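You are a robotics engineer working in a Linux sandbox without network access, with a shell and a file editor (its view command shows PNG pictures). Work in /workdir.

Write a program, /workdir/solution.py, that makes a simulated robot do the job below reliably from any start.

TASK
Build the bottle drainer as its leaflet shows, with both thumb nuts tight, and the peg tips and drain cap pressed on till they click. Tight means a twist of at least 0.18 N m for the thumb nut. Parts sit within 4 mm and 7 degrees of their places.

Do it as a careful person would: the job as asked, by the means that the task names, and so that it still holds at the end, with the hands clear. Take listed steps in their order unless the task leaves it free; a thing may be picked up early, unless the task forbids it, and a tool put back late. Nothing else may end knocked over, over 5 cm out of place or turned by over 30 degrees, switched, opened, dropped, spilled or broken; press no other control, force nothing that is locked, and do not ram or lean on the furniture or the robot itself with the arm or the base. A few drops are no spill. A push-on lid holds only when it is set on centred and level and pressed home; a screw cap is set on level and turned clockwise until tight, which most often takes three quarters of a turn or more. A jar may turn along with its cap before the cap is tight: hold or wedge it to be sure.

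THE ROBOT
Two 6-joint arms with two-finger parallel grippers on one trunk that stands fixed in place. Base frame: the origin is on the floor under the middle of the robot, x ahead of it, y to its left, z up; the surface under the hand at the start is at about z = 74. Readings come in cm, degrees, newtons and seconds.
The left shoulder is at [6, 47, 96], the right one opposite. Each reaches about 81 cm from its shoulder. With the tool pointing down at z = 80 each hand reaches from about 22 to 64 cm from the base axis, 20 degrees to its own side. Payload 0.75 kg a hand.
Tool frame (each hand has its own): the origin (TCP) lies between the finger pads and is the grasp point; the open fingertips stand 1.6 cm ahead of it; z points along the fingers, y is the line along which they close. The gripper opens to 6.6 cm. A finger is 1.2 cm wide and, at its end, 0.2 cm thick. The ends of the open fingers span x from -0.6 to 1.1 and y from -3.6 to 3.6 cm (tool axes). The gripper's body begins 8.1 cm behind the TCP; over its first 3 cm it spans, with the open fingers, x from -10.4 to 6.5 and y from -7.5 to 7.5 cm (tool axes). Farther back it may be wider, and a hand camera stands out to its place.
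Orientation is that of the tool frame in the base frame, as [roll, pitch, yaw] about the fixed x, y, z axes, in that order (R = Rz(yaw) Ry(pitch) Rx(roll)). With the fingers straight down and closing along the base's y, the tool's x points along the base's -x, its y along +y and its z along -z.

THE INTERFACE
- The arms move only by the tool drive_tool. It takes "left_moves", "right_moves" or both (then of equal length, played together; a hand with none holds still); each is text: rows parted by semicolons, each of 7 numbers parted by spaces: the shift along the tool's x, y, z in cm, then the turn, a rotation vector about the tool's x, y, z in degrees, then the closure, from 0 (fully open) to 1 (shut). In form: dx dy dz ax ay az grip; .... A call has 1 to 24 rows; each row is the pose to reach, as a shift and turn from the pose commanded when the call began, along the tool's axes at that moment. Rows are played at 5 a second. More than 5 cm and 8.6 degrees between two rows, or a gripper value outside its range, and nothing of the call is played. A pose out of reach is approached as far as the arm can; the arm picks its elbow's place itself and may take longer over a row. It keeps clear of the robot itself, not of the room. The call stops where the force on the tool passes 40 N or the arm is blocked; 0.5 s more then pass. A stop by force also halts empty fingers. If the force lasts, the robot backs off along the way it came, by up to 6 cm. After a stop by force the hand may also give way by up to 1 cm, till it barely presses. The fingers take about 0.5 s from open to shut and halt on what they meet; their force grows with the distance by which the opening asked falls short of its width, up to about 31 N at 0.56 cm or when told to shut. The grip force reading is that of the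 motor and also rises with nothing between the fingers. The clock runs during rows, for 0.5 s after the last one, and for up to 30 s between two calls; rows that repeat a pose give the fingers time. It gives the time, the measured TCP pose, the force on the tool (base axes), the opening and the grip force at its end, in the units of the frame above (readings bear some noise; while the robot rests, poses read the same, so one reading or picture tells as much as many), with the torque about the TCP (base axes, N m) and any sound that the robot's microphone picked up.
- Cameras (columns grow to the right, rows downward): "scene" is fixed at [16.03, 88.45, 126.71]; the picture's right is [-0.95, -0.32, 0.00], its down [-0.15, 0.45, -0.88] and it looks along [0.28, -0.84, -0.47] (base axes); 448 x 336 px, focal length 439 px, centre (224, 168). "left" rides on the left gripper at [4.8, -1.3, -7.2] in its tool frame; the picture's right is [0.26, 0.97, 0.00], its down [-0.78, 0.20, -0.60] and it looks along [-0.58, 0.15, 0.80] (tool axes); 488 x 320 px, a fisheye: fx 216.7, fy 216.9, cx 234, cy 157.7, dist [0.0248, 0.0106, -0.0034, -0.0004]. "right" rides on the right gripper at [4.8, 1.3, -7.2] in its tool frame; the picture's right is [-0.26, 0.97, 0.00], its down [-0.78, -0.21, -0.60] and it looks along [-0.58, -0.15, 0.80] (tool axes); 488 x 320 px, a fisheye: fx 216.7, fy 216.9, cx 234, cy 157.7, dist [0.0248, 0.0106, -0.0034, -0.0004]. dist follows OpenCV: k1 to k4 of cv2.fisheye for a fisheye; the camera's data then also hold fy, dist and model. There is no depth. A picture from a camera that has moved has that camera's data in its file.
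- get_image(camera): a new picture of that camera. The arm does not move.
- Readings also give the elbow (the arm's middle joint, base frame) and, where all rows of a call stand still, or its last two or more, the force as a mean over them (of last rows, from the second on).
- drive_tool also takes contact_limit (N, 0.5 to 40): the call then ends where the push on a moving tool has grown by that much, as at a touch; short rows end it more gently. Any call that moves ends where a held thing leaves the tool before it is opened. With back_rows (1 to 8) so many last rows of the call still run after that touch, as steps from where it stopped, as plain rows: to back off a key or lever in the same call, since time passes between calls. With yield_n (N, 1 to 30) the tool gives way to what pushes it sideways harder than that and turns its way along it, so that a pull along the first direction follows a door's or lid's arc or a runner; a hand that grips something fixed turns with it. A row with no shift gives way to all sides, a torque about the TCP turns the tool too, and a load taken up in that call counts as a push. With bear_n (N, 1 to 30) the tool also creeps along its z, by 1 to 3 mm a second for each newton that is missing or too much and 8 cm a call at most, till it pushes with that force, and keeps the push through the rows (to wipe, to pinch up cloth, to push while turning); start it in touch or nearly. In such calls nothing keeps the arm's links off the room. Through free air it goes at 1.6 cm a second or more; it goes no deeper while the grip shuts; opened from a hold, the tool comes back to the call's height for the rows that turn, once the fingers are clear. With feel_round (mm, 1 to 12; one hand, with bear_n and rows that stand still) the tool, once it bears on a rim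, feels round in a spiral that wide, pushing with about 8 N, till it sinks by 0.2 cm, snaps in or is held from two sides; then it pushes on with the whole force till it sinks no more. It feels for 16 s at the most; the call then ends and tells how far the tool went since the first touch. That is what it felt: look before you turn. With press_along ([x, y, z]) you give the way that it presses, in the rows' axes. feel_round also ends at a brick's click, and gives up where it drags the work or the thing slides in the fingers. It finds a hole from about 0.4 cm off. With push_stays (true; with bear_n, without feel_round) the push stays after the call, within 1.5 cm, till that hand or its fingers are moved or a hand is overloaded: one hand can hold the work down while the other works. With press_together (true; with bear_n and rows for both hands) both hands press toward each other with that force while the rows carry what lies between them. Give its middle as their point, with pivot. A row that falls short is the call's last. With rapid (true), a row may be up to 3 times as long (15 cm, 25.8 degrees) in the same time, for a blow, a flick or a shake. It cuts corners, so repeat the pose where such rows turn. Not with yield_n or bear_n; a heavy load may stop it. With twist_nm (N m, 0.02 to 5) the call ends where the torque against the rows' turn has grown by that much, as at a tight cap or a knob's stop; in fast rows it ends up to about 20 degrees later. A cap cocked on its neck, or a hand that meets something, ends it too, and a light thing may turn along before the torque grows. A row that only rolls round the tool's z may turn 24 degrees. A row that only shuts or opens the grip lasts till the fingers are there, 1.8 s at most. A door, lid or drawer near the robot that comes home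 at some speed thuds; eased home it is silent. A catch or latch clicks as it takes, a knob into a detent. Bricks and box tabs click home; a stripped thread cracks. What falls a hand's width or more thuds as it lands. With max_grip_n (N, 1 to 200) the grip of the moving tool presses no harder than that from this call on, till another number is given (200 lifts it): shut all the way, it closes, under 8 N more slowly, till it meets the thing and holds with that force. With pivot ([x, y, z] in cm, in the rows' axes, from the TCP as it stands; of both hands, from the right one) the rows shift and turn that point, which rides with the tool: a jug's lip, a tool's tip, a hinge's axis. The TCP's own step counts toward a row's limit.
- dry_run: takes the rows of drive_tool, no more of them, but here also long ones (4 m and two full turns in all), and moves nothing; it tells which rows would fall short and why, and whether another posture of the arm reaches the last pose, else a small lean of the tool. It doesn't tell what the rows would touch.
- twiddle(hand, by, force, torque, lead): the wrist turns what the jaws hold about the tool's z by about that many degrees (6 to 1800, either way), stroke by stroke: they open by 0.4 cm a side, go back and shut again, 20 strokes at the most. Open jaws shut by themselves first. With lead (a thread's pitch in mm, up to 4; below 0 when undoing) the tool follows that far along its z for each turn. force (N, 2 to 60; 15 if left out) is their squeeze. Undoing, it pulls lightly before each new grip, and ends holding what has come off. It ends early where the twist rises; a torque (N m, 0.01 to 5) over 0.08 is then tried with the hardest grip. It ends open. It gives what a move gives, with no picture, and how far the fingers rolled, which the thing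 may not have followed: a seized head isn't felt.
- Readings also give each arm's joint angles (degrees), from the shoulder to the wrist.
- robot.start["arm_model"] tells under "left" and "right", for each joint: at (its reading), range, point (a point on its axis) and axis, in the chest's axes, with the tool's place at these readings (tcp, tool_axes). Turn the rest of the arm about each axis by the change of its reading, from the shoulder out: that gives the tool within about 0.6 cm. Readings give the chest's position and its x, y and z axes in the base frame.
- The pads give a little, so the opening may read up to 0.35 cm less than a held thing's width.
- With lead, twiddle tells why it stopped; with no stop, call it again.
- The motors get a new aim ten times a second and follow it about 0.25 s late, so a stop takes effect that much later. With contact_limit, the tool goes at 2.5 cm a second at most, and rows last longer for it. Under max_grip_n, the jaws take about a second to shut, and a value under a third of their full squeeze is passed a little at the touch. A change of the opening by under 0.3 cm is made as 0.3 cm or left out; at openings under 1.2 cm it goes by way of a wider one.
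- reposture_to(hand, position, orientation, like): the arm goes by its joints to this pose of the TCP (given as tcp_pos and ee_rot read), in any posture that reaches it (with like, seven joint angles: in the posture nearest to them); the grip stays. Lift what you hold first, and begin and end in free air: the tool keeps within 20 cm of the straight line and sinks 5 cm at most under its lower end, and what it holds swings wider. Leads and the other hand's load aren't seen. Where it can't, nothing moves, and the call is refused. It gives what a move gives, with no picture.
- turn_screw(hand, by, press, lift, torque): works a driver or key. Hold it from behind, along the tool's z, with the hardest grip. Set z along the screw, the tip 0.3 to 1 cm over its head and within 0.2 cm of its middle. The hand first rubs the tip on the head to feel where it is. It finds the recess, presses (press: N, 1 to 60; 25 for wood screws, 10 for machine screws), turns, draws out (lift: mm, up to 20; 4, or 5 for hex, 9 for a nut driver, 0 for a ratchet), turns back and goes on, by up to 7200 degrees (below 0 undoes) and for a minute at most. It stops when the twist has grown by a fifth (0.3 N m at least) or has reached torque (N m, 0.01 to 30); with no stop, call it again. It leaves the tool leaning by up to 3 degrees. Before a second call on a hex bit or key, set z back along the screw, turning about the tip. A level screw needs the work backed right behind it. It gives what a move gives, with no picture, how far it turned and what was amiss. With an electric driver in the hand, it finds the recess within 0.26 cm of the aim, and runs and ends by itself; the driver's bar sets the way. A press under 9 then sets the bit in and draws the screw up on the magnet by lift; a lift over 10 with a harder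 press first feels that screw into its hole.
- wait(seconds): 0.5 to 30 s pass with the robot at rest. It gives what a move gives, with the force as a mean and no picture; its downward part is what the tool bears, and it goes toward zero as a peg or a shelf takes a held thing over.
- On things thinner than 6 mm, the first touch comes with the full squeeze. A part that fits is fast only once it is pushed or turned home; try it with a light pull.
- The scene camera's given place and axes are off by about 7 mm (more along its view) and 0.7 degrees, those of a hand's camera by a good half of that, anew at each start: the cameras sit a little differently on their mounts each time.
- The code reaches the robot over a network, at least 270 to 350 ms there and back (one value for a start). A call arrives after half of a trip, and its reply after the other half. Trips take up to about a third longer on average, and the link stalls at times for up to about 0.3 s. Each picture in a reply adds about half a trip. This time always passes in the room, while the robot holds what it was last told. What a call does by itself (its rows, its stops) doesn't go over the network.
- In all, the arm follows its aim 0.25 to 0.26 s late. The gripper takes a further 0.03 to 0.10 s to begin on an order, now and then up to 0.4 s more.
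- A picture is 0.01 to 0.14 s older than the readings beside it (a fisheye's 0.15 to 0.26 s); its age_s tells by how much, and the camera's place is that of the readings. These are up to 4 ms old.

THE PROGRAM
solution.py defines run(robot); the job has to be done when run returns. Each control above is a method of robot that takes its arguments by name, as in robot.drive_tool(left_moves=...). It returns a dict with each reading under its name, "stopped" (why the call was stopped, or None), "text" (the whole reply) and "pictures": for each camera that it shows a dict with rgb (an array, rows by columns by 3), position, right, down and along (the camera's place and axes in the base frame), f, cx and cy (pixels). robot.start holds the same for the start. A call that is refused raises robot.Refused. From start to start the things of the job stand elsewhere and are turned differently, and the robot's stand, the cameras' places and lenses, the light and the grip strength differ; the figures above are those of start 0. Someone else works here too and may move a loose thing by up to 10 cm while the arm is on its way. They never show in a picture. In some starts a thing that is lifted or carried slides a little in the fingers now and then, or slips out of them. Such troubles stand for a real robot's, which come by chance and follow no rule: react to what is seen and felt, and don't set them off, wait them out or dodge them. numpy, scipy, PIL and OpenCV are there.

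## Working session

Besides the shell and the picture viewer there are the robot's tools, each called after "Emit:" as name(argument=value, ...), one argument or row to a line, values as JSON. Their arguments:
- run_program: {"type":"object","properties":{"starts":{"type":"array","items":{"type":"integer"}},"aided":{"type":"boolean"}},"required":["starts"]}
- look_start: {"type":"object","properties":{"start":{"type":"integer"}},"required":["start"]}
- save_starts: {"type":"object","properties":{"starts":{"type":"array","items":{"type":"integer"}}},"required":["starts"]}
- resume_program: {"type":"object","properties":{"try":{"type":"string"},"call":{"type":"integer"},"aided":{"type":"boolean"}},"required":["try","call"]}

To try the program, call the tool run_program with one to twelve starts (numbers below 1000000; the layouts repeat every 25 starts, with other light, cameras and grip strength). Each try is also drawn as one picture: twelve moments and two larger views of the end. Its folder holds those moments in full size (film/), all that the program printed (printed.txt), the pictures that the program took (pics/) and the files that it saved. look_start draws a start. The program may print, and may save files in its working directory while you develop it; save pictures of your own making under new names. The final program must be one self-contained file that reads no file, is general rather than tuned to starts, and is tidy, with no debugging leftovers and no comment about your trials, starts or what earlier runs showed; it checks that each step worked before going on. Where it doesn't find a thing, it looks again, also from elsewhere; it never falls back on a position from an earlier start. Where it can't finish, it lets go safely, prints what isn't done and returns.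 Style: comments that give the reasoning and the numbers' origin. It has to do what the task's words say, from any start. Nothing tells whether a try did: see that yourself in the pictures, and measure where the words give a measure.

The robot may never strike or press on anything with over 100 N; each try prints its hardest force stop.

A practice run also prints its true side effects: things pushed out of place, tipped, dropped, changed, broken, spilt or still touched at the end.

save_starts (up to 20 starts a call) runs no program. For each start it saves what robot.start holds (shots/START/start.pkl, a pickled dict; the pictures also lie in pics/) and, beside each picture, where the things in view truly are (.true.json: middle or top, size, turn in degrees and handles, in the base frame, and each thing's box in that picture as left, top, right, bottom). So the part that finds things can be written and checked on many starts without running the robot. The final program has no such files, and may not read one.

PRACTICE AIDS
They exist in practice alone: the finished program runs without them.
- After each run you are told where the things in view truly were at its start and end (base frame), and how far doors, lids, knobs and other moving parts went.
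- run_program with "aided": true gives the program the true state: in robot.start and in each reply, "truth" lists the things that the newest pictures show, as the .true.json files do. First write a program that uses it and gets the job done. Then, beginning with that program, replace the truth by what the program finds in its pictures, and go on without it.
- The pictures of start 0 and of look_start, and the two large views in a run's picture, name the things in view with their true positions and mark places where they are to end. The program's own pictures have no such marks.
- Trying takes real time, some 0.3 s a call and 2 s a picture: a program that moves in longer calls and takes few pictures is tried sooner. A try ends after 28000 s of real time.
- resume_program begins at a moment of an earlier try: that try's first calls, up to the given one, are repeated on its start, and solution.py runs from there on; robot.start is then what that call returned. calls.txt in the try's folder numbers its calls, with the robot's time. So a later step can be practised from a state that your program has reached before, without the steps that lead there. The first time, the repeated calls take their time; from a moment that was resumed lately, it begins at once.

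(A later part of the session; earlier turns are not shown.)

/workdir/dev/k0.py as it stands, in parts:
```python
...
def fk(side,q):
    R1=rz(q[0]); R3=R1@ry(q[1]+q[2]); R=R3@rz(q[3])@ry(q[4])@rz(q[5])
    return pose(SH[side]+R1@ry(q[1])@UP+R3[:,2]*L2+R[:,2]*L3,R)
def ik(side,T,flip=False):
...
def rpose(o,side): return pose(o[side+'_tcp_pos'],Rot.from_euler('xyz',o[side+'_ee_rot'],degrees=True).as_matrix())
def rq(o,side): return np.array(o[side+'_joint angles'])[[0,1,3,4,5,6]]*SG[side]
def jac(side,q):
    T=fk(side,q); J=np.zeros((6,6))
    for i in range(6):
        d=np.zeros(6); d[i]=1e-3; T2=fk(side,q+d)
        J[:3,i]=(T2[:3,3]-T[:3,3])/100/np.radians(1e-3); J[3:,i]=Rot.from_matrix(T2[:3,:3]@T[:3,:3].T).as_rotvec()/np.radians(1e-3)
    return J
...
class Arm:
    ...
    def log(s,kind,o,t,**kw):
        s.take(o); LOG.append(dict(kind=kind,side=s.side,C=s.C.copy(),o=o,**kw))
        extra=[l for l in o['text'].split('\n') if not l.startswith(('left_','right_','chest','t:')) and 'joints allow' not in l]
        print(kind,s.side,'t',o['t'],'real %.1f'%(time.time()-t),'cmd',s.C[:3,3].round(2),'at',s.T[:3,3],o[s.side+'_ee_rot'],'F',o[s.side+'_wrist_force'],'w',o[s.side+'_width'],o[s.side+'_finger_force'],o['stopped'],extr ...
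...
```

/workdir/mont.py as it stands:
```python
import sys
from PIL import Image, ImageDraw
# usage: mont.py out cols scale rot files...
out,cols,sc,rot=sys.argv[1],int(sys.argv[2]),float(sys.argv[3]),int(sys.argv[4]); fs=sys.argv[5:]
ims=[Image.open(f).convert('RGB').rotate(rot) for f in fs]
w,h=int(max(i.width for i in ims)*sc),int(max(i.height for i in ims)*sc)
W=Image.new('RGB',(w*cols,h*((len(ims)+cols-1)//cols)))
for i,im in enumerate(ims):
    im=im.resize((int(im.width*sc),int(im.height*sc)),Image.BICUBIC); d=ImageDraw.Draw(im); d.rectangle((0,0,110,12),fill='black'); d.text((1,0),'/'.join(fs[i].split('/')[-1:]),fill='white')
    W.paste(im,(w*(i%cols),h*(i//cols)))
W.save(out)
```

Emit:
run_program(
  starts=[0,9,15,22,24,6],
  aided=true,
)

```text
start 0: the program ran to its end; ended at 412 s after 267 calls; force stops 0; side effects: none; picture: runs/006_start0/film.png
truly, at the start (base frame, cm): drainer base middle [49.4, 7.3, 76.2], turned 95.0 degrees; saucer hoop middle [56.4, 44.9, 78.9], turned 0.0 degrees; bottle peg middle [46.4, -16.2, 80.8], turned -90.0 degrees; saucer hoop middle [56.4, 40.7, 78.9], turned 0.0 degrees; bottle peg middle [46.3, -22.2, 80.8], turned -90.0 degrees; saucer hoop middle [56.4, 36.5, 78.9], turned 0.0 degrees; bottle peg middle [52.4, -16.2, 80.8], turned -90.0 degrees; saucer hoop middle [56.5, 31.2, 78.9], turned 0.0 degrees; bottle peg middle [52.3, -22.2, 80.8], turned -90.0 degrees; square post middle [58.4, -16.3, 82.9], turned -90.0 degrees; square post middle [58.3, -22.3, 82.9], turned -90.0 degrees; cross bar middle [26.3, -0.7, 74.5], turned 105.0 degrees; cutlery box middle [35.3, 33.7, 77.6], turned 103.0 degrees; cutlery divider middle [34.7, 43.2, 79.0], turned -104.0 degrees; peg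 tip middle [31.9, 26.1, 75.1], turned 131.0 degrees; peg tip middle [35.4, 13.7, 75.1], turned 157.0 degrees
truly, at the end (base frame, cm): drainer base middle [49.4, 7.3, 76.2], turned 95.0 degrees; saucer hoop middle [56.4, 44.9, 78.9], turned 0.0 degrees; bottle peg middle [46.4, -16.2, 80.8], turned -90.0 degrees; saucer hoop middle [56.4, 40.7, 78.9], turned 0.0 degrees; bottle peg middle [46.3, -22.2, 80.8], turned -90.0 degrees; saucer hoop middle [56.4, 36.5, 78.9], turned 0.0 degrees; bottle peg middle [52.4, -16.2, 80.8], turned -90.0 degrees; saucer hoop middle [56.5, 31.2, 78.9], turned 0.0 degrees; bottle peg middle [52.3, -22.2, 80.8], turned -90.0 degrees; square post middle [58.4, -16.3, 82.9], turned -90.0 degrees; square post middle [58.3, -22.3, 82.9], turned -90.0 degrees; cross bar middle [26.3, -0.7, 74.5], turned 105.0 degrees; cutlery box middle [35.3, 33.7, 77.6], turned 103.0 degrees; cutlery divider middle [34.7, 43.2, 79.0], turned -104.0 degrees; peg tip middle [31.9, 26.1, 75.1], turned 131.0 degrees; peg tip middle [35.4, 13.7, 75.1], turned 157.0 degrees
T 1798102826.789703 397.66021752357483

start 9: the program ran to its end; ended at 418 s after 266 calls; force stops 0; side effects: none; picture: runs/006_start9/film.png
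truly, at the start (base frame, cm): drainer base middle [48.3, -0.7, 76.2], turned -89.0 degrees; saucer hoop middle [58.0, 35.4, 78.9], turned -2.0 degrees; bottle peg middle [43.6, -23.4, 80.8], turned -110.0 degrees; saucer hoop middle [57.8, 31.2, 78.9], turned -2.0 degrees; bottle peg middle [41.6, -29.1, 80.8], turned -110.0 degrees; saucer hoop middle [57.7, 27.0, 78.9], turned -2.0 degrees; bottle peg middle [49.3, -25.4, 80.8], turned -110.0 degrees; saucer hoop middle [57.4, 21.7, 78.9], turned -2.0 degrees; bottle peg middle [47.3, -31.1, 80.8], turned -110.0 degrees; square post middle [54.9, -27.5, 82.9], turned -110.0 degrees; square post middle [52.9, -33.1, 82.9], turned -110.0 degrees; cross bar middle [28.2, -6.4, 74.5], turned 99.0 degrees; cutlery box middle [39.4, 22.8, 77.6], turned -39.0 degrees; cutlery divider middle [44.2, 33.0, 79.0], turned -72.0 degrees; peg tip middle [31.8, 11.5, 75.1], turned -8.0 degrees; peg tip middle [29.6, 21.1, 75.1], turned -169.0 degrees
truly, at the end (base frame, cm): drainer base middle [48.3, -0.7, 76.2], turned -89.0 degrees; saucer hoop middle [58.0, 35.4, 78.9], turned -2.0 degrees; bottle peg middle [43.6, -23.4, 80.8], turned -110.0 degrees; saucer hoop middle [57.8, 31.2, 78.9], turned -2.0 degrees; bottle peg middle [41.6, -29.1, 80.8], turned -110.0 degrees; saucer hoop middle [57.7, 27.0, 78.9], turned -2.0 degrees; bottle peg middle [49.3, -25.4, 80.8], turned -110.0 degrees; saucer hoop middle [57.4, 21.7, 78.9], turned -2.0 degrees; bottle peg middle [47.3, -31.1, 80.8], turned -110.0 degrees; square post middle [54.9, -27.5, 82.9], turned -110.0 degrees; square post middle [52.9, -33.1, 82.9], turned -110.0 degrees; cross bar middle [28.2, -6.4, 74.5], turned 99.0 degrees; cutlery box middle [44.6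, 20.9, 77.6], turned -43.0 degrees; cutlery divider middle [44.2, 33.0, 79.0], turned -72.0 degrees; peg tip middle [31.8, 11.5, 75.1], turned -8.0 degrees; peg tip middle [29.6, 21.1, 75.1], turned -169.0 degrees
T 1798102801.9955463 402.6477813720703

start 15: the program ran to its end; ended at 441 s after 266 calls; force stops 0; side effects: none; picture: runs/006_start15/film.png
truly, at the start (base frame, cm): drainer base middle [48.5, 4.5, 76.2], turned -90.0 degrees; saucer hoop middle [57.9, 39.5, 78.9], turned 2.0 degrees; bottle peg middle [52.2, -21.1, 80.8], turned -93.0 degrees; saucer hoop middle [58.1, 35.3, 78.9], turned 2.0 degrees; bottle peg middle [51.9, -27.1, 80.8], turned -93.0 degrees; saucer hoop middle [58.2, 31.1, 78.9], turned 2.0 degrees; bottle peg middle [58.2, -21.4, 80.8], turned -93.0 degrees; saucer hoop middle [58.4, 25.8, 78.9], turned 2.0 degrees; bottle peg middle [57.9, -27.4, 80.8], turned -93.0 degrees; square post middle [64.2, -21.7, 82.9], turned -93.0 degrees; square post middle [63.9, -27.7, 82.9], turned -93.0 degrees; cross bar middle [27.1, 3.5, 74.5], turned -96.0 degrees; cutlery box middle [29.8, 22.2, 77.6], turned 86.0 degrees; cutlery divider middle [42.0, 30.1, 79.0], turned -106.0 degrees; peg tip middle [36.7, 38.2, 75.1], turned -10.0 degrees; peg tip middle [41.0, -18.8, 75.1], turned 56.0 degrees
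truly, at the end (base frame, cm): drainer base middle [48.5, 4.5, 76.2], turned -90.0 degrees; saucer hoop middle [57.9, 39.5, 78.9], turned 2.0 degrees; bottle peg middle [52.2, -21.1, 80.8], turned -93.0 degrees; saucer hoop middle [58.1, 35.3, 78.9], turned 2.0 degrees; bottle peg middle [51.9, -27.1, 80.8], turned -93.0 degrees; saucer hoop middle [58.2, 31.1, 78.9], turned 2.0 degrees; bottle peg middle [58.2, -21.4, 80.8], turned -93.0 degrees; saucer hoop middle [58.4, 25.8, 78.9], turned 2.0 degrees; bottle peg middle [57.9, -27.4, 80.8], turned -93.0 degrees; square post middle [64.2, -21.7, 82.9], turned -93.0 degrees; square post middle [63.9, -27.7, 82.9], turned -93.0 degrees; cross bar middle [27.1, 3.5, 74.5], turned -96.0 degrees; cutlery box middle [30.5, 27.8, 76.6], turned -102.0 degrees; cutlery divider middle [42.0, 30.1, 79.0], turned -106.0 degrees; peg tip middle [36.7, 38.2, 75.1], turned -10.0 degrees; peg tip middle [41.0, -18.8, 75.1], turned 56.0 degrees
T 1798102801.1575158 430.45715856552124

start 22: the program ran to its end; ended at 426 s after 267 calls; force stops 0; side effects: none; picture: runs/006_start22/film.png
truly, at the start (base frame, cm): drainer base middle [48.5, 9.5, 76.2], turned -90.0 degrees; saucer hoop middle [53.1, 43.4, 78.9], turned -2.0 degrees; bottle peg middle [46.9, -13.7, 80.8], turned -80.0 degrees; saucer hoop middle [53.0, 39.2, 78.9], turned -2.0 degrees; bottle peg middle [47.9, -19.7, 80.8], turned -80.0 degrees; saucer hoop middle [52.8, 35.0, 78.9], turned -2.0 degrees; bottle peg middle [52.8, -12.7, 80.8], turned -80.0 degrees; saucer hoop middle [52.6, 29.7, 78.9], turned -2.0 degrees; bottle peg middle [53.8, -18.6, 80.8], turned -80.0 degrees; square post middle [58.7, -11.7, 82.9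], turned -80.0 degrees; square post middle [59.7, -17.6, 82.9], turned -80.0 degrees; cross bar middle [29.4, 6.9, 74.5], turned -113.0 degrees; cutlery box middle [31.6, 28.4, 77.6], turned -96.0 degrees; cutlery divider middle [30.0, 41.9, 79.0], turned -91.0 degrees; peg tip middle [39.7, 38.2, 75.1], turned 119.0 degrees; peg tip middle [41.9, 32.5, 75.1], turned 52.0 degrees
truly, at the end (base frame, cm): drainer base middle [48.5, 9.5, 76.2], turned -90.0 degrees; saucer hoop middle [53.1, 43.4, 78.9], turned -2.0 degrees; bottle peg middle [46.9, -13.7, 80.8], turned -80.0 degrees; saucer hoop middle [53.0, 39.2, 78.9], turned -2.0 degrees; bottle peg middle [47.9, -19.7, 80.8], turned -80.0 degrees; saucer hoop middle [52.8, 35.0, 78.9], turned -2.0 degrees; bottle peg middle [52.8, -12.7, 80.8], turned -80.0 degrees; saucer hoop middle [52.6, 29.7, 78.9], turned -2.0 degrees; bottle peg middle [53.8, -18.6, 80.8], turned -80.0 degrees; square post middle [58.7, -11.7, 82.9], turned -80.0 degrees; square post middle [59.7, -17.6, 82.9], turned -80.0 degrees; cross bar middle [29.4, 6.9, 74.5], turned -113.0 degrees; cutlery box middle [31.6, 28.4, 77.6], turned -96.0 degrees; cutlery divider middle [30.0, 41.9, 79.0], turned -91.0 degrees; peg tip middle [39.7, 38.2, 75.1], turned 119.0 degrees; peg tip middle [41.9, 32.5, 75.1], turned 52.0 degrees
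T 1798102801.6195776 408.2704734802246

start 24: the program ran to its end; ended at 413 s after 268 calls; force stops 0; side effects: none; picture: runs/006_start24/film.png
truly, at the start (base frame, cm): drainer base middle [50.7, 13.1, 76.2], turned -88.0 degrees; saucer hoop middle [58.3, 48.0, 78.9], turned -12.0 degrees; bottle peg middle [39.4, -9.8, 80.8], turned -104.0 degrees; saucer hoop middle [57.4, 43.9, 78.9], turned -12.0 degrees; bottle peg middle [38.0, -15.6, 80.8], turned -104.0 degrees; saucer hoop middle [56.5, 39.8, 78.9], turned -12.0 degrees; bottle peg middle [45.2, -11.2, 80.8], turned -104.0 degrees; saucer hoop middle [55.3, 34.6, 78.9], turned -12.0 degrees; bottle peg middle [43.8, -17.0, 80.8], turned -104.0 degrees; square post middle [51.0, -12.6, 82.9], turned -104.0 degrees; square post middle [49.6, -18.5, 82.9], turned -104.0 degrees; cross bar middle [25.1, 22.1, 74.5], turned 92.0 degrees; cutlery box middle [39.1, 34.6, 77.6], turned -77.0 degrees; cutlery divider middle [36.9, 49.1, 79.0], turned -85.0 degrees; peg tip middle [38.8, 42.1, 75.1], turned -65.0 degrees; peg tip middle [27.5, 40.8, 75.1], turned -35.0 degrees
truly, at the end (base frame, cm): drainer base middle [50.7, 13.1, 76.2], turned -88.0 degrees; saucer hoop middle [58.3, 48.0, 78.9], turned -12.0 degrees; bottle peg middle [39.4, -9.8, 80.8], turned -104.0 degrees; saucer hoop middle [57.4, 43.9, 78.9], turned -12.0 degrees; bottle peg middle [38.0, -15.6, 80.8], turned -104.0 degrees; saucer hoop middle [56.5, 39.8, 78.9], turned -12.0 degrees; bottle peg middle [45.2, -11.2, 80.8], turned -104.0 degrees; saucer hoop middle [55.3, 34.6, 78.9], turned -12.0 degrees; bottle peg middle [43.8, -17.0, 80.8], turned -104.0 degrees; square post middle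 [51.0, -12.6, 82.9], turned -104.0 degrees; square post middle [49.6, -18.5, 82.9], turned -104.0 degrees; cross bar middle [25.1, 22.1, 74.5], turned 92.0 degrees; cutlery box middle [39.1, 34.6, 77.6], turned -77.0 degrees; cutlery divider middle [36.9, 49.1, 79.0], turned -85.0 degrees; peg tip middle [38.8, 42.1, 75.1], turned -65.0 degrees; peg tip middle [27.5, 40.8, 75.1], turned -35.0 degrees
T 1798102828.0479941 408.2370159626007

start 6: the program ran to its end; ended at 415 s after 268 calls; force stops 0; side effects: none; picture: runs/006_start6/film.png
truly, at the start (base frame, cm): drainer base middle [49.3, 13.8, 76.2], turned -88.0 degrees; saucer hoop middle [57.9, 49.6, 78.9], turned 3.0 degrees; bottle peg middle [44.2, -10.4, 80.8], turned -88.0 degrees; saucer hoop middle [58.1, 45.4, 78.9], turned 3.0 degrees; bottle peg middle [44.4, -16.4, 80.8], turned -88.0 degrees; saucer hoop middle [58.3, 41.2, 78.9], turned 3.0 degrees; bottle peg middle [50.2, -10.1, 80.8], turned -88.0 degrees; saucer hoop middle [58.6, 35.9, 78.9], turned 3.0 degrees; bottle peg middle [50.4, -16.1, 80.8], turned -88.0 degrees; square post middle [56.2, -9.9, 82.9], turned -88.0 degrees; square post middle [56.4, -15.9, 82.9], turned -88.0 degrees; cross bar middle [25.3, 9.5, 74.5], turned -86.0 degrees; cutlery box middle [38.3, 37.3, 77.6], turned -71.0 degrees; cutlery divider middle [39.0, 47.5, 79.0], turned -107.0 degrees; peg tip middle [27.3, 47.6, 75.1], turned -139.0 degrees; peg tip middle [29.0, 38.6, 75.1], turned 0.0 degrees
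truly, at the end (base frame, cm): drainer base middle [49.3, 13.8, 76.2], turned -88.0 degrees; bottle peg middle [44.2, -10.4, 80.8], turned -88.0 degrees; bottle peg middle [44.4, -16.4, 80.8], turned -88.0 degrees; saucer hoop middle [58.3, 41.2, 78.9], turned 3.0 degrees; bottle peg middle [50.2, -10.1, 80.8], turned -88.0 degrees; saucer hoop middle [58.6, 35.9, 78.9], turned 3.0 degrees; bottle peg middle [50.4, -16.1, 80.8], turned -88.0 degrees; square post middle [56.2, -9.9, 82.9], turned -88.0 degrees; square post middle [56.4, -15.9, 82.9], turned -88.0 degrees; cross bar middle [25.3, 9.5, 74.5], turned -86.0 degrees; peg tip middle [29.0, 38.6, 75.1], turned 0.0 degrees; peg tip middle [63.0, 27.2, 75.1], turned -24.0 degrees; peg tip middle [31.7, 8.8, 75.1], turned -96.0 degrees; thumb nut middle [35.0, 16.1, 74.8], turned -101.0 degrees; thumb nut middle [32.7, 24.4, 74.8], turned -8.0 degrees; drain cap middle [36.9, -8.6, 74.9], turned -22.0 degrees
T 1798102800.392894 398.1146116256714
```

```bash
cd /workdir; for s in 9 15; do grep -v "None \[\]" runs/006_start$s/out.txt | cut -c1-300; done; python3 - <<'E'
import sys; sys.path.insert(0,'dev')
from k0 import *
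np.set_printoptions(precision=2,suppress=True,linewidth=200)
L=pickle.load(open('runs/006_start0/log.pkl','rb'))
for e in L[:26]:
    if e['kind']=='pic': continue
    s=e['side']; o=e['o']; q=rq(o,s); qc=ik(s,e['C']); T=rpose(o,s)
    tau=jac(s,q).T@np.r_[o[s+'_wrist_force'],o[s+'_wrist_torque']]
    print(e['kind'][:4],ik(s,T),'err',qc-ik(s,T),'tau',tau, (fk(s,q)-T)[:3,3])
E
```

```text
drive left t 215.0 real 1.5 cmd [24.81  8.54 80.02] at [24.86  8.64 80.74] [-180.0, 24.5, 116.1] F [1.9, -2.6, 6.5] w 6.6 0.0 None ["left hand out of reach, approached as far as the arm can: row 4 (row 4: the arm would meet the robot's body; short by 0.7 cm and 0.0 degrees)"]
drive right t 428.0 real 1.9 cmd [ 24.27 -11.49  80.02] at [ 24.18 -11.69  81.26] [-179.9, 24.7, -117.2] F [0.4, 2.2, 4.7] w 6.59 0.1 None ["right hand out of reach, approached as far as the arm can: row 4 (row 4: the arm would meet the robot's body; short by 1.1 cm and 0.0 degrees)"]
repo [  4.07 -11.49 105.89   0.1   87.     3.96] err [-0.12 -1.4   0.07 -0.1  -0.06 -0.01] tau [ 0.47 -0.14 -3.47  0.25 -1.82  0.03] [-0.01  0.02  0.05]
repo [-31.73   7.56  94.02   0.32  69.92  -2.12] err [ 0.17 -1.23  0.19 -0.03 -0.47  0.48] tau [-0.25 -0.92 -3.08 -0.1  -1.47 -0.02] [-0.01  0.02  0.05]
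wait [-31.68   7.51  94.2    0.3   69.69  -1.96] err [ 0.12 -1.17  0.01 -0.01 -0.24  0.33] tau [-0.26 -0.93 -3.   -0.11 -1.41 -0.03] [ 0.   -0.02  0.06]
driv [-30.62   7.53  95.16   2.12  71.09   0.19] err [ 0.06 -0.19  0.05  0.17  0.36  0.18] tau [ 0.13 -1.25 -1.54 -0.06 -0.78 -0.07] [-0.02  0.02 -0.  ]
driv [-29.6    8.22  96.29   4.14  73.18   2.41] err [ 0.04  0.12 -0.08  0.15  0.27 -0.04] tau [ 0.04 -1.45 -1.4  -0.04 -0.59 -0.05] [ 0.01  0.02 -0.01]
driv [-29.83   8.25  96.3    3.42  72.81   1.86] err [-0.23 -0.41 -0.59 -0.13 -0.35 -0.5 ] tau [0.07 0.58 2.28 0.1  1.62 0.05] [0.02 0.   0.02]
driv [-30.43   8.27  95.9    2.34  71.9    0.44] err [-0.13 -0.93 -0.69 -0.05 -0.44 -0.08] tau [-0.13  1.64  3.06 -0.04  1.49  0.02] [0.01 0.   0.03]
driv [-30.9    8.34  95.     1.36  71.26  -0.34] err [-0.16 -1.5  -0.29 -0.07 -0.81 -0.3 ] tau [0.13 1.9  2.69 0.13 1.3  0.06] [-0.01  0.02  0.03]
driv [-31.47   8.27  94.99   0.5   69.75  -1.53] err [-0.09 -1.93 -0.78 -0.21 -0.3  -0.11] tau [0.23 1.91 0.94 0.23 0.06 0.08] [-0.06  0.01 -0.03]
driv [-31.94   8.08  94.08  -0.54  69.2   -2.42] err [-0.12 -2.25 -0.37 -0.17 -0.75 -0.22] tau [-0.31  2.67  1.55  0.    0.13  0.06] [-0.    0.01 -0.02]
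driv [-32.56   7.49  93.74  -1.54  68.25  -3.62] err [ 0.   -2.15 -0.53 -0.18 -0.79 -0.01] tau [0.39 2.57 1.37 0.32 0.1  0.08] [-0.02 -0.01 -0.04]
driv [-32.73   7.21  93.65  -1.93  67.35  -4.19] err [-0.03 -2.08 -0.64 -0.18 -0.29  0.15] tau [-0.07  1.85  0.32  0.15 -0.32  0.11] [-0.02 -0.04  0.04]
driv [-33.08   7.07  93.27  -2.42  67.22  -4.42] err [ 0.12 -2.13 -0.46 -0.09 -0.56 -0.01] tau [ 0.2   2.48  1.07  0.2  -0.05 -0.03] [-0.   -0.01  0.01]
driv [-32.76   7.02  93.28  -1.77  67.45  -3.78] err [ 0.21 -1.68 -0.07  0.06  0.01  0.15] tau [ 0.17  0.81 -1.07 -0.08 -1.41 -0.09] [-0.   -0.04 -0.02]
driv [-32.29   7.02  93.74  -0.62  68.19  -3.  ] err [ 0.23 -1.18 -0.03 -0.1   0.26  0.36] tau [ 0.12 -0.71 -2.92 -0.09 -2.06 -0.06] [ 0.01 -0.01  0.04]
driv [-31.63   7.05  93.81   0.1   69.74  -1.84] err [ 0.07 -0.71  0.4   0.18 -0.29  0.2 ] tau [-0.22 -1.77 -2.43 -0.23 -1.14 -0.08] [0.02 0.01 0.04]
driv [-31.21   7.    94.63   1.02  70.38  -0.75] err [ 0.16 -0.16  0.08  0.27  0.07  0.12] tau [-0.09 -1.88 -2.2  -0.14 -0.88 -0.06] [0.02 0.03 0.02]
driv [-30.54   7.31  95.18   2.11  71.39   0.28] err [-0.01  0.03  0.03  0.18  0.06  0.09] tau [ 0.12 -1.56 -1.37  0.01 -0.5  -0.02] [-0.03 -0.03 -0.01]
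driv [-30.51   7.41  95.32   2.31  71.44   0.35] err [ 0.05  0.03 -0.01  0.18  0.21  0.21] tau [-0.2  -1.82 -1.68 -0.2  -0.55 -0.04] [0.01 0.04 0.02]
driv [-30.52   7.49  95.69   2.69  71.56   0.73] err [ 0.16  0.05 -0.28 -0.01  0.29  0.04] tau [-0.07 -0.84  0.05 -0.16  0.12 -0.03] [ 0.03 -0.    0.04]
wait [-30.51   7.52  95.73   2.7   71.6    0.74] err [ 0.15  0.02 -0.32 -0.01  0.25  0.03] tau [ 0.47 -1.02 -0.37  0.15 -0.05  0.  ] [-0.02  0.02  0.03]
wait [-30.49   7.54  95.83   2.7   71.57   0.75] err [ 0.14  0.   -0.42 -0.01  0.28  0.02] tau [-0.01 -0.64  0.14 -0.06  0.21  0.  ] [ 0.02 -0.01  0.02]
driv [-31.66   7.54  94.69   0.28  69.38  -1.84] err [ 0.11 -1.2  -0.47  0.01  0.08  0.21] tau [ 0.12  0.39 -0.16 -0.03 -0.07 -0.04] [-0.01 -0.02 -0.  ]
repo [-31.66   7.54  94.67   0.28  69.4   -1.84] err [ 0.11 -1.2  -0.46  0.01  0.06  0.21] tau [ 0.24  0.38 -1.14  0.01 -0.75 -0.05] [-0.01 -0.02 -0.01]
wait [-31.66   7.54  94.67   0.28  69.4   -1.84] err [ 0.11 -1.2  -0.46  0.01  0.06  0.21] tau [-0.03  0.16 -1.24 -0.11 -0.74 -0.06] [-0.01 -0.02 -0.01]
repo [-39.24  41.65  42.99   0.09  96.39  78.06] err [-0.16 -0.47 -0.51 -0.09 -0.06  0.39] tau [-0.02  3.16  5.84 -0.    4.39 -0.04] [-0.    0.06 -0.  ]
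```

```bash
cd /workdir && python3 mont.py v/a.png 4 1 0 $(ls runs/006_start15/pics/*_left.png | tail -16);  python3 mont.py v/b.png 3 1.3 0 $(ls runs/006_start0/pics/*_right.png | tail -9)
```

```text
(no output)
```

View /workdir/v/a.png

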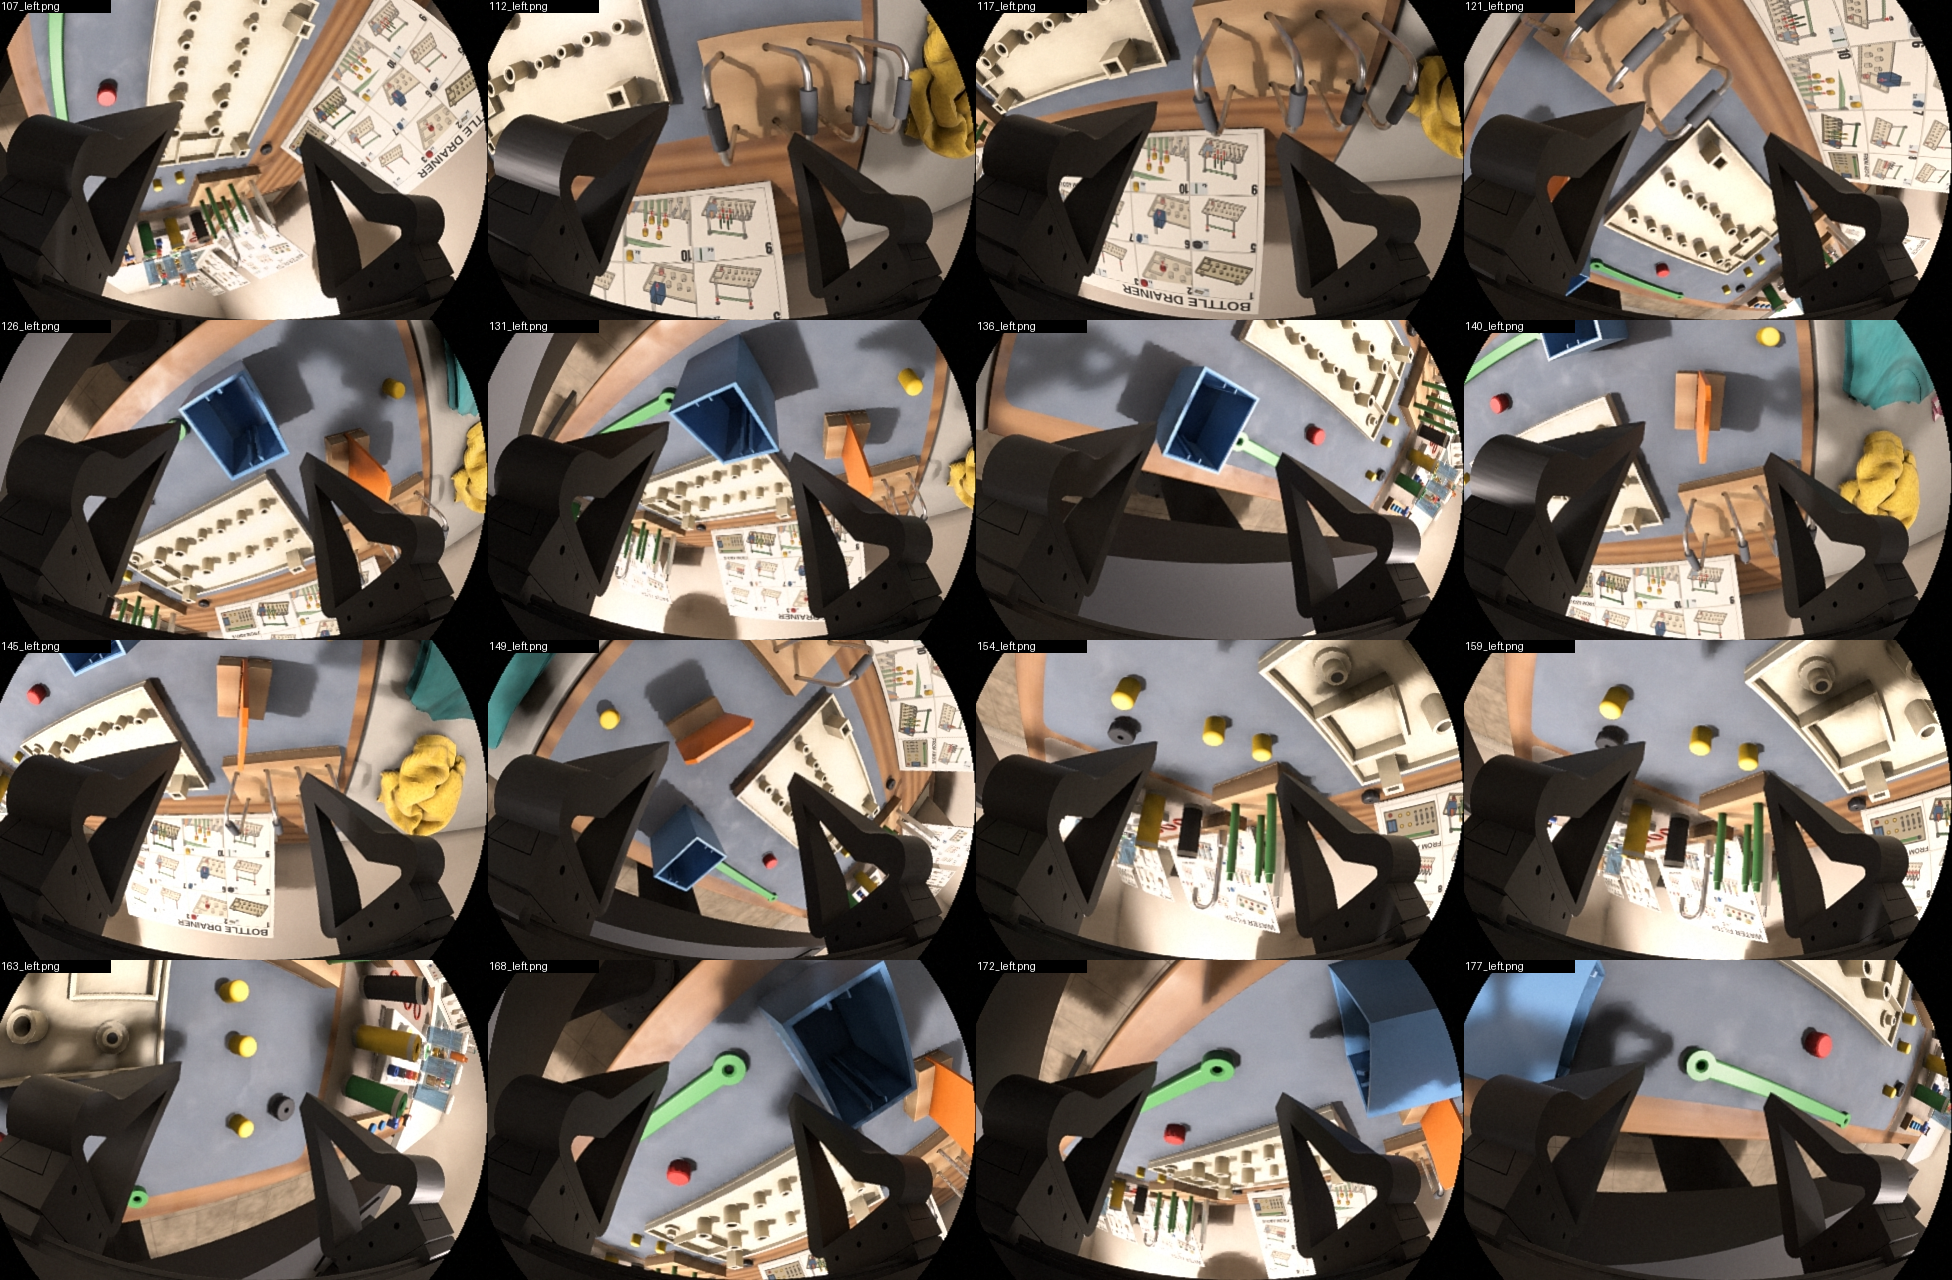

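View /workdir/v/b.png

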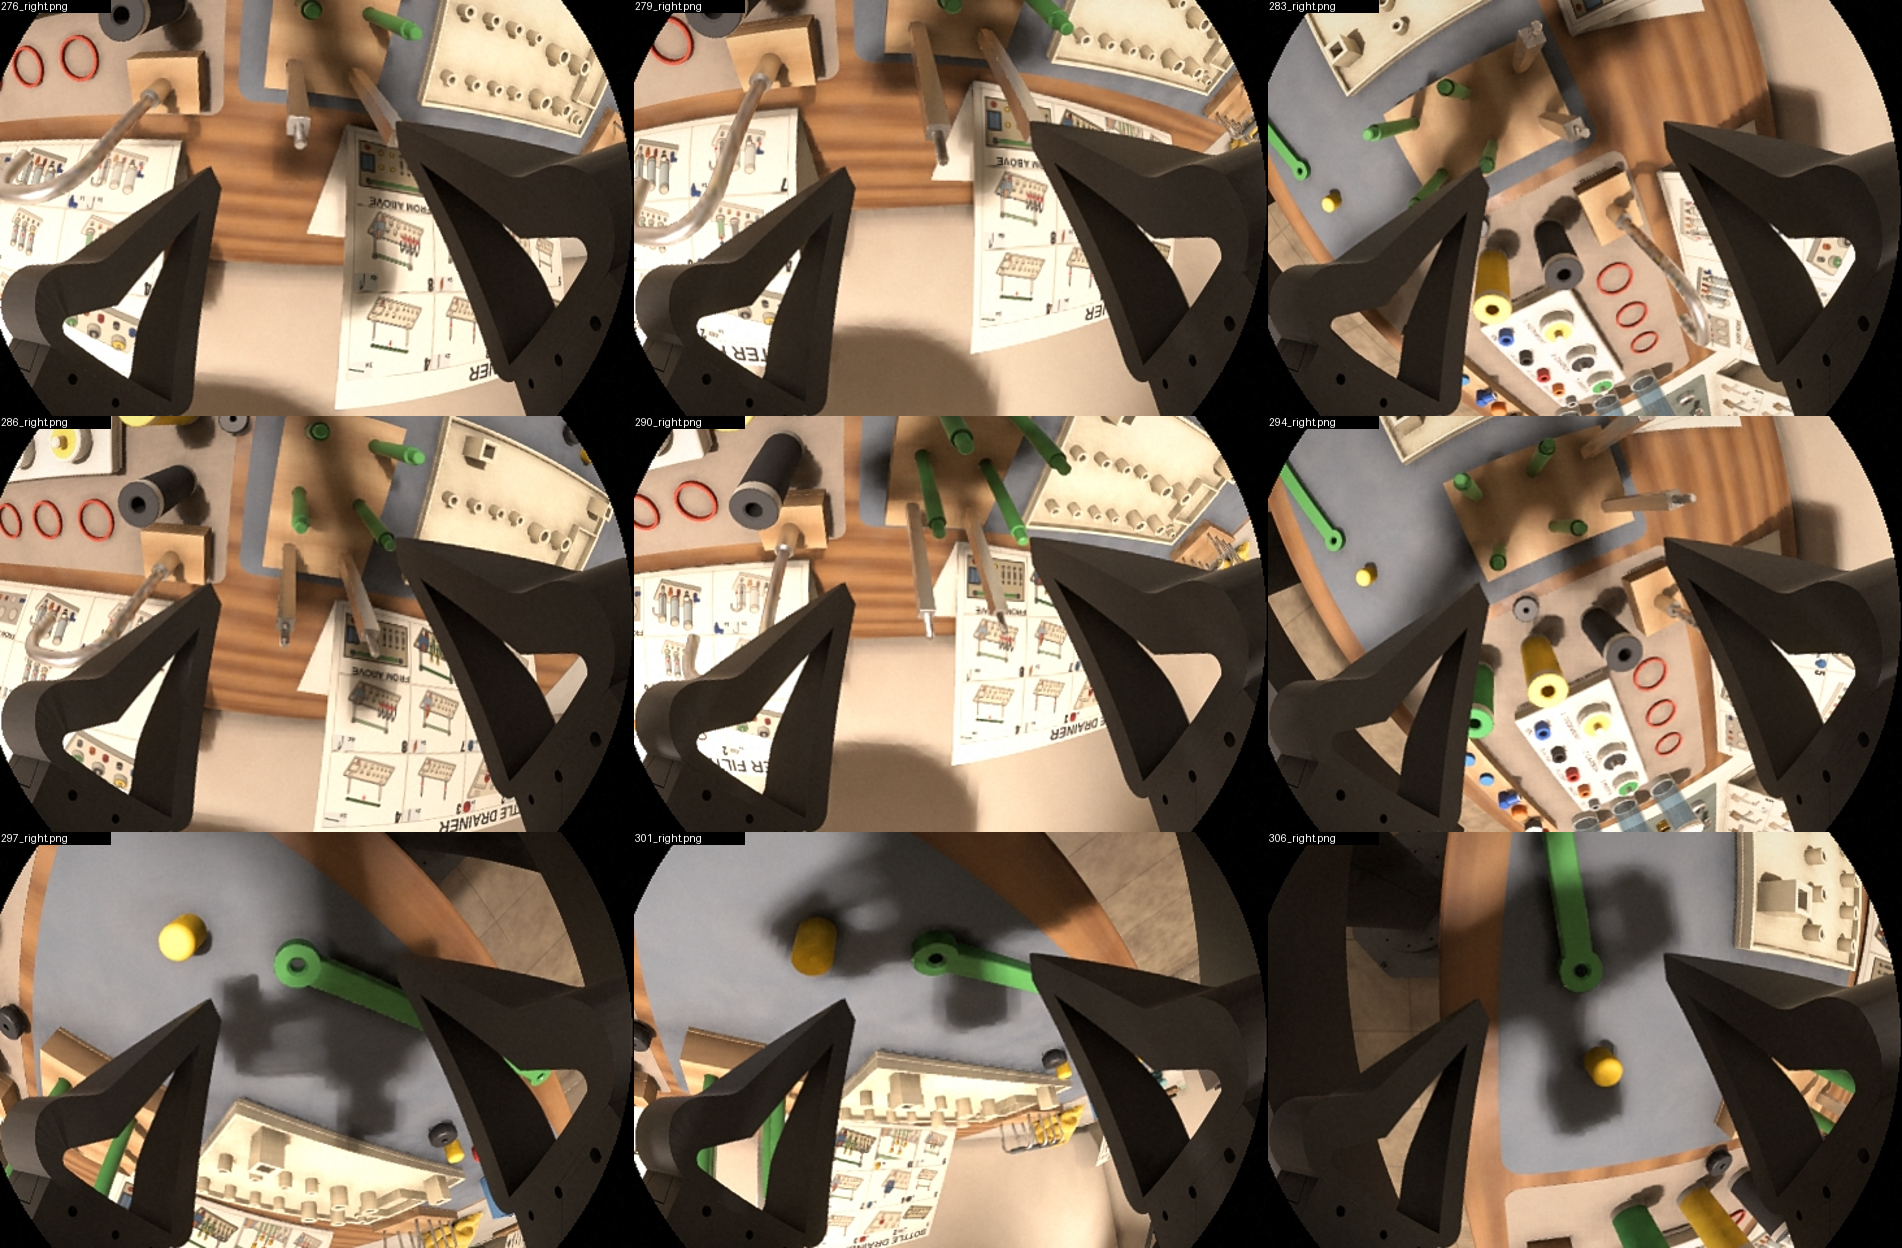

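```bash
cd /workdir && for s in 0 9 15 22 24 6; do python3 -c "
import json
for c in ['left','right']:
  d=json.load(open('shots/$s/pics/000_'+c+'.json')); print($s,c,d['f'],d['fy'],d['cx'],d['cy'],d['dist'])"; done; python3 mont.py v/a.png 4 1 0 $(ls runs/006_start22/pics/*_left.png | head -13 | tail -12)
```

```text
0 left 216.7 216.9 234.0 157.7 [0.0248, 0.0106, -0.0034, -0.0004]
0 right 216.7 216.9 234.0 157.7 [0.0248, 0.0106, -0.0034, -0.0004]
9 left 216.7 216.9 234.0 157.7 [0.0248, 0.0106, -0.0034, -0.0004]
9 right 216.7 216.9 234.0 157.7 [0.0248, 0.0106, -0.0034, -0.0004]
15 left 216.7 216.9 234.0 157.7 [0.0248, 0.0106, -0.0034, -0.0004]
15 right 216.7 216.9 234.0 157.7 [0.0248, 0.0106, -0.0034, -0.0004]
22 left 216.7 216.9 234.0 157.7 [0.0248, 0.0106, -0.0034, -0.0004]
22 right 216.7 216.9 234.0 157.7 [0.0248, 0.0106, -0.0034, -0.0004]
24 left 216.7 216.9 234.0 157.7 [0.0248, 0.0106, -0.0034, -0.0004]
24 right 216.7 216.9 234.0 157.7 [0.0248, 0.0106, -0.0034, -0.0004]
6 left 216.7 216.9 234.0 157.7 [0.0248, 0.0106, -0.0034, -0.0004]
6 right 216.7 216.9 234.0 157.7 [0.0248, 0.0106, -0.0034, -0.0004]
```

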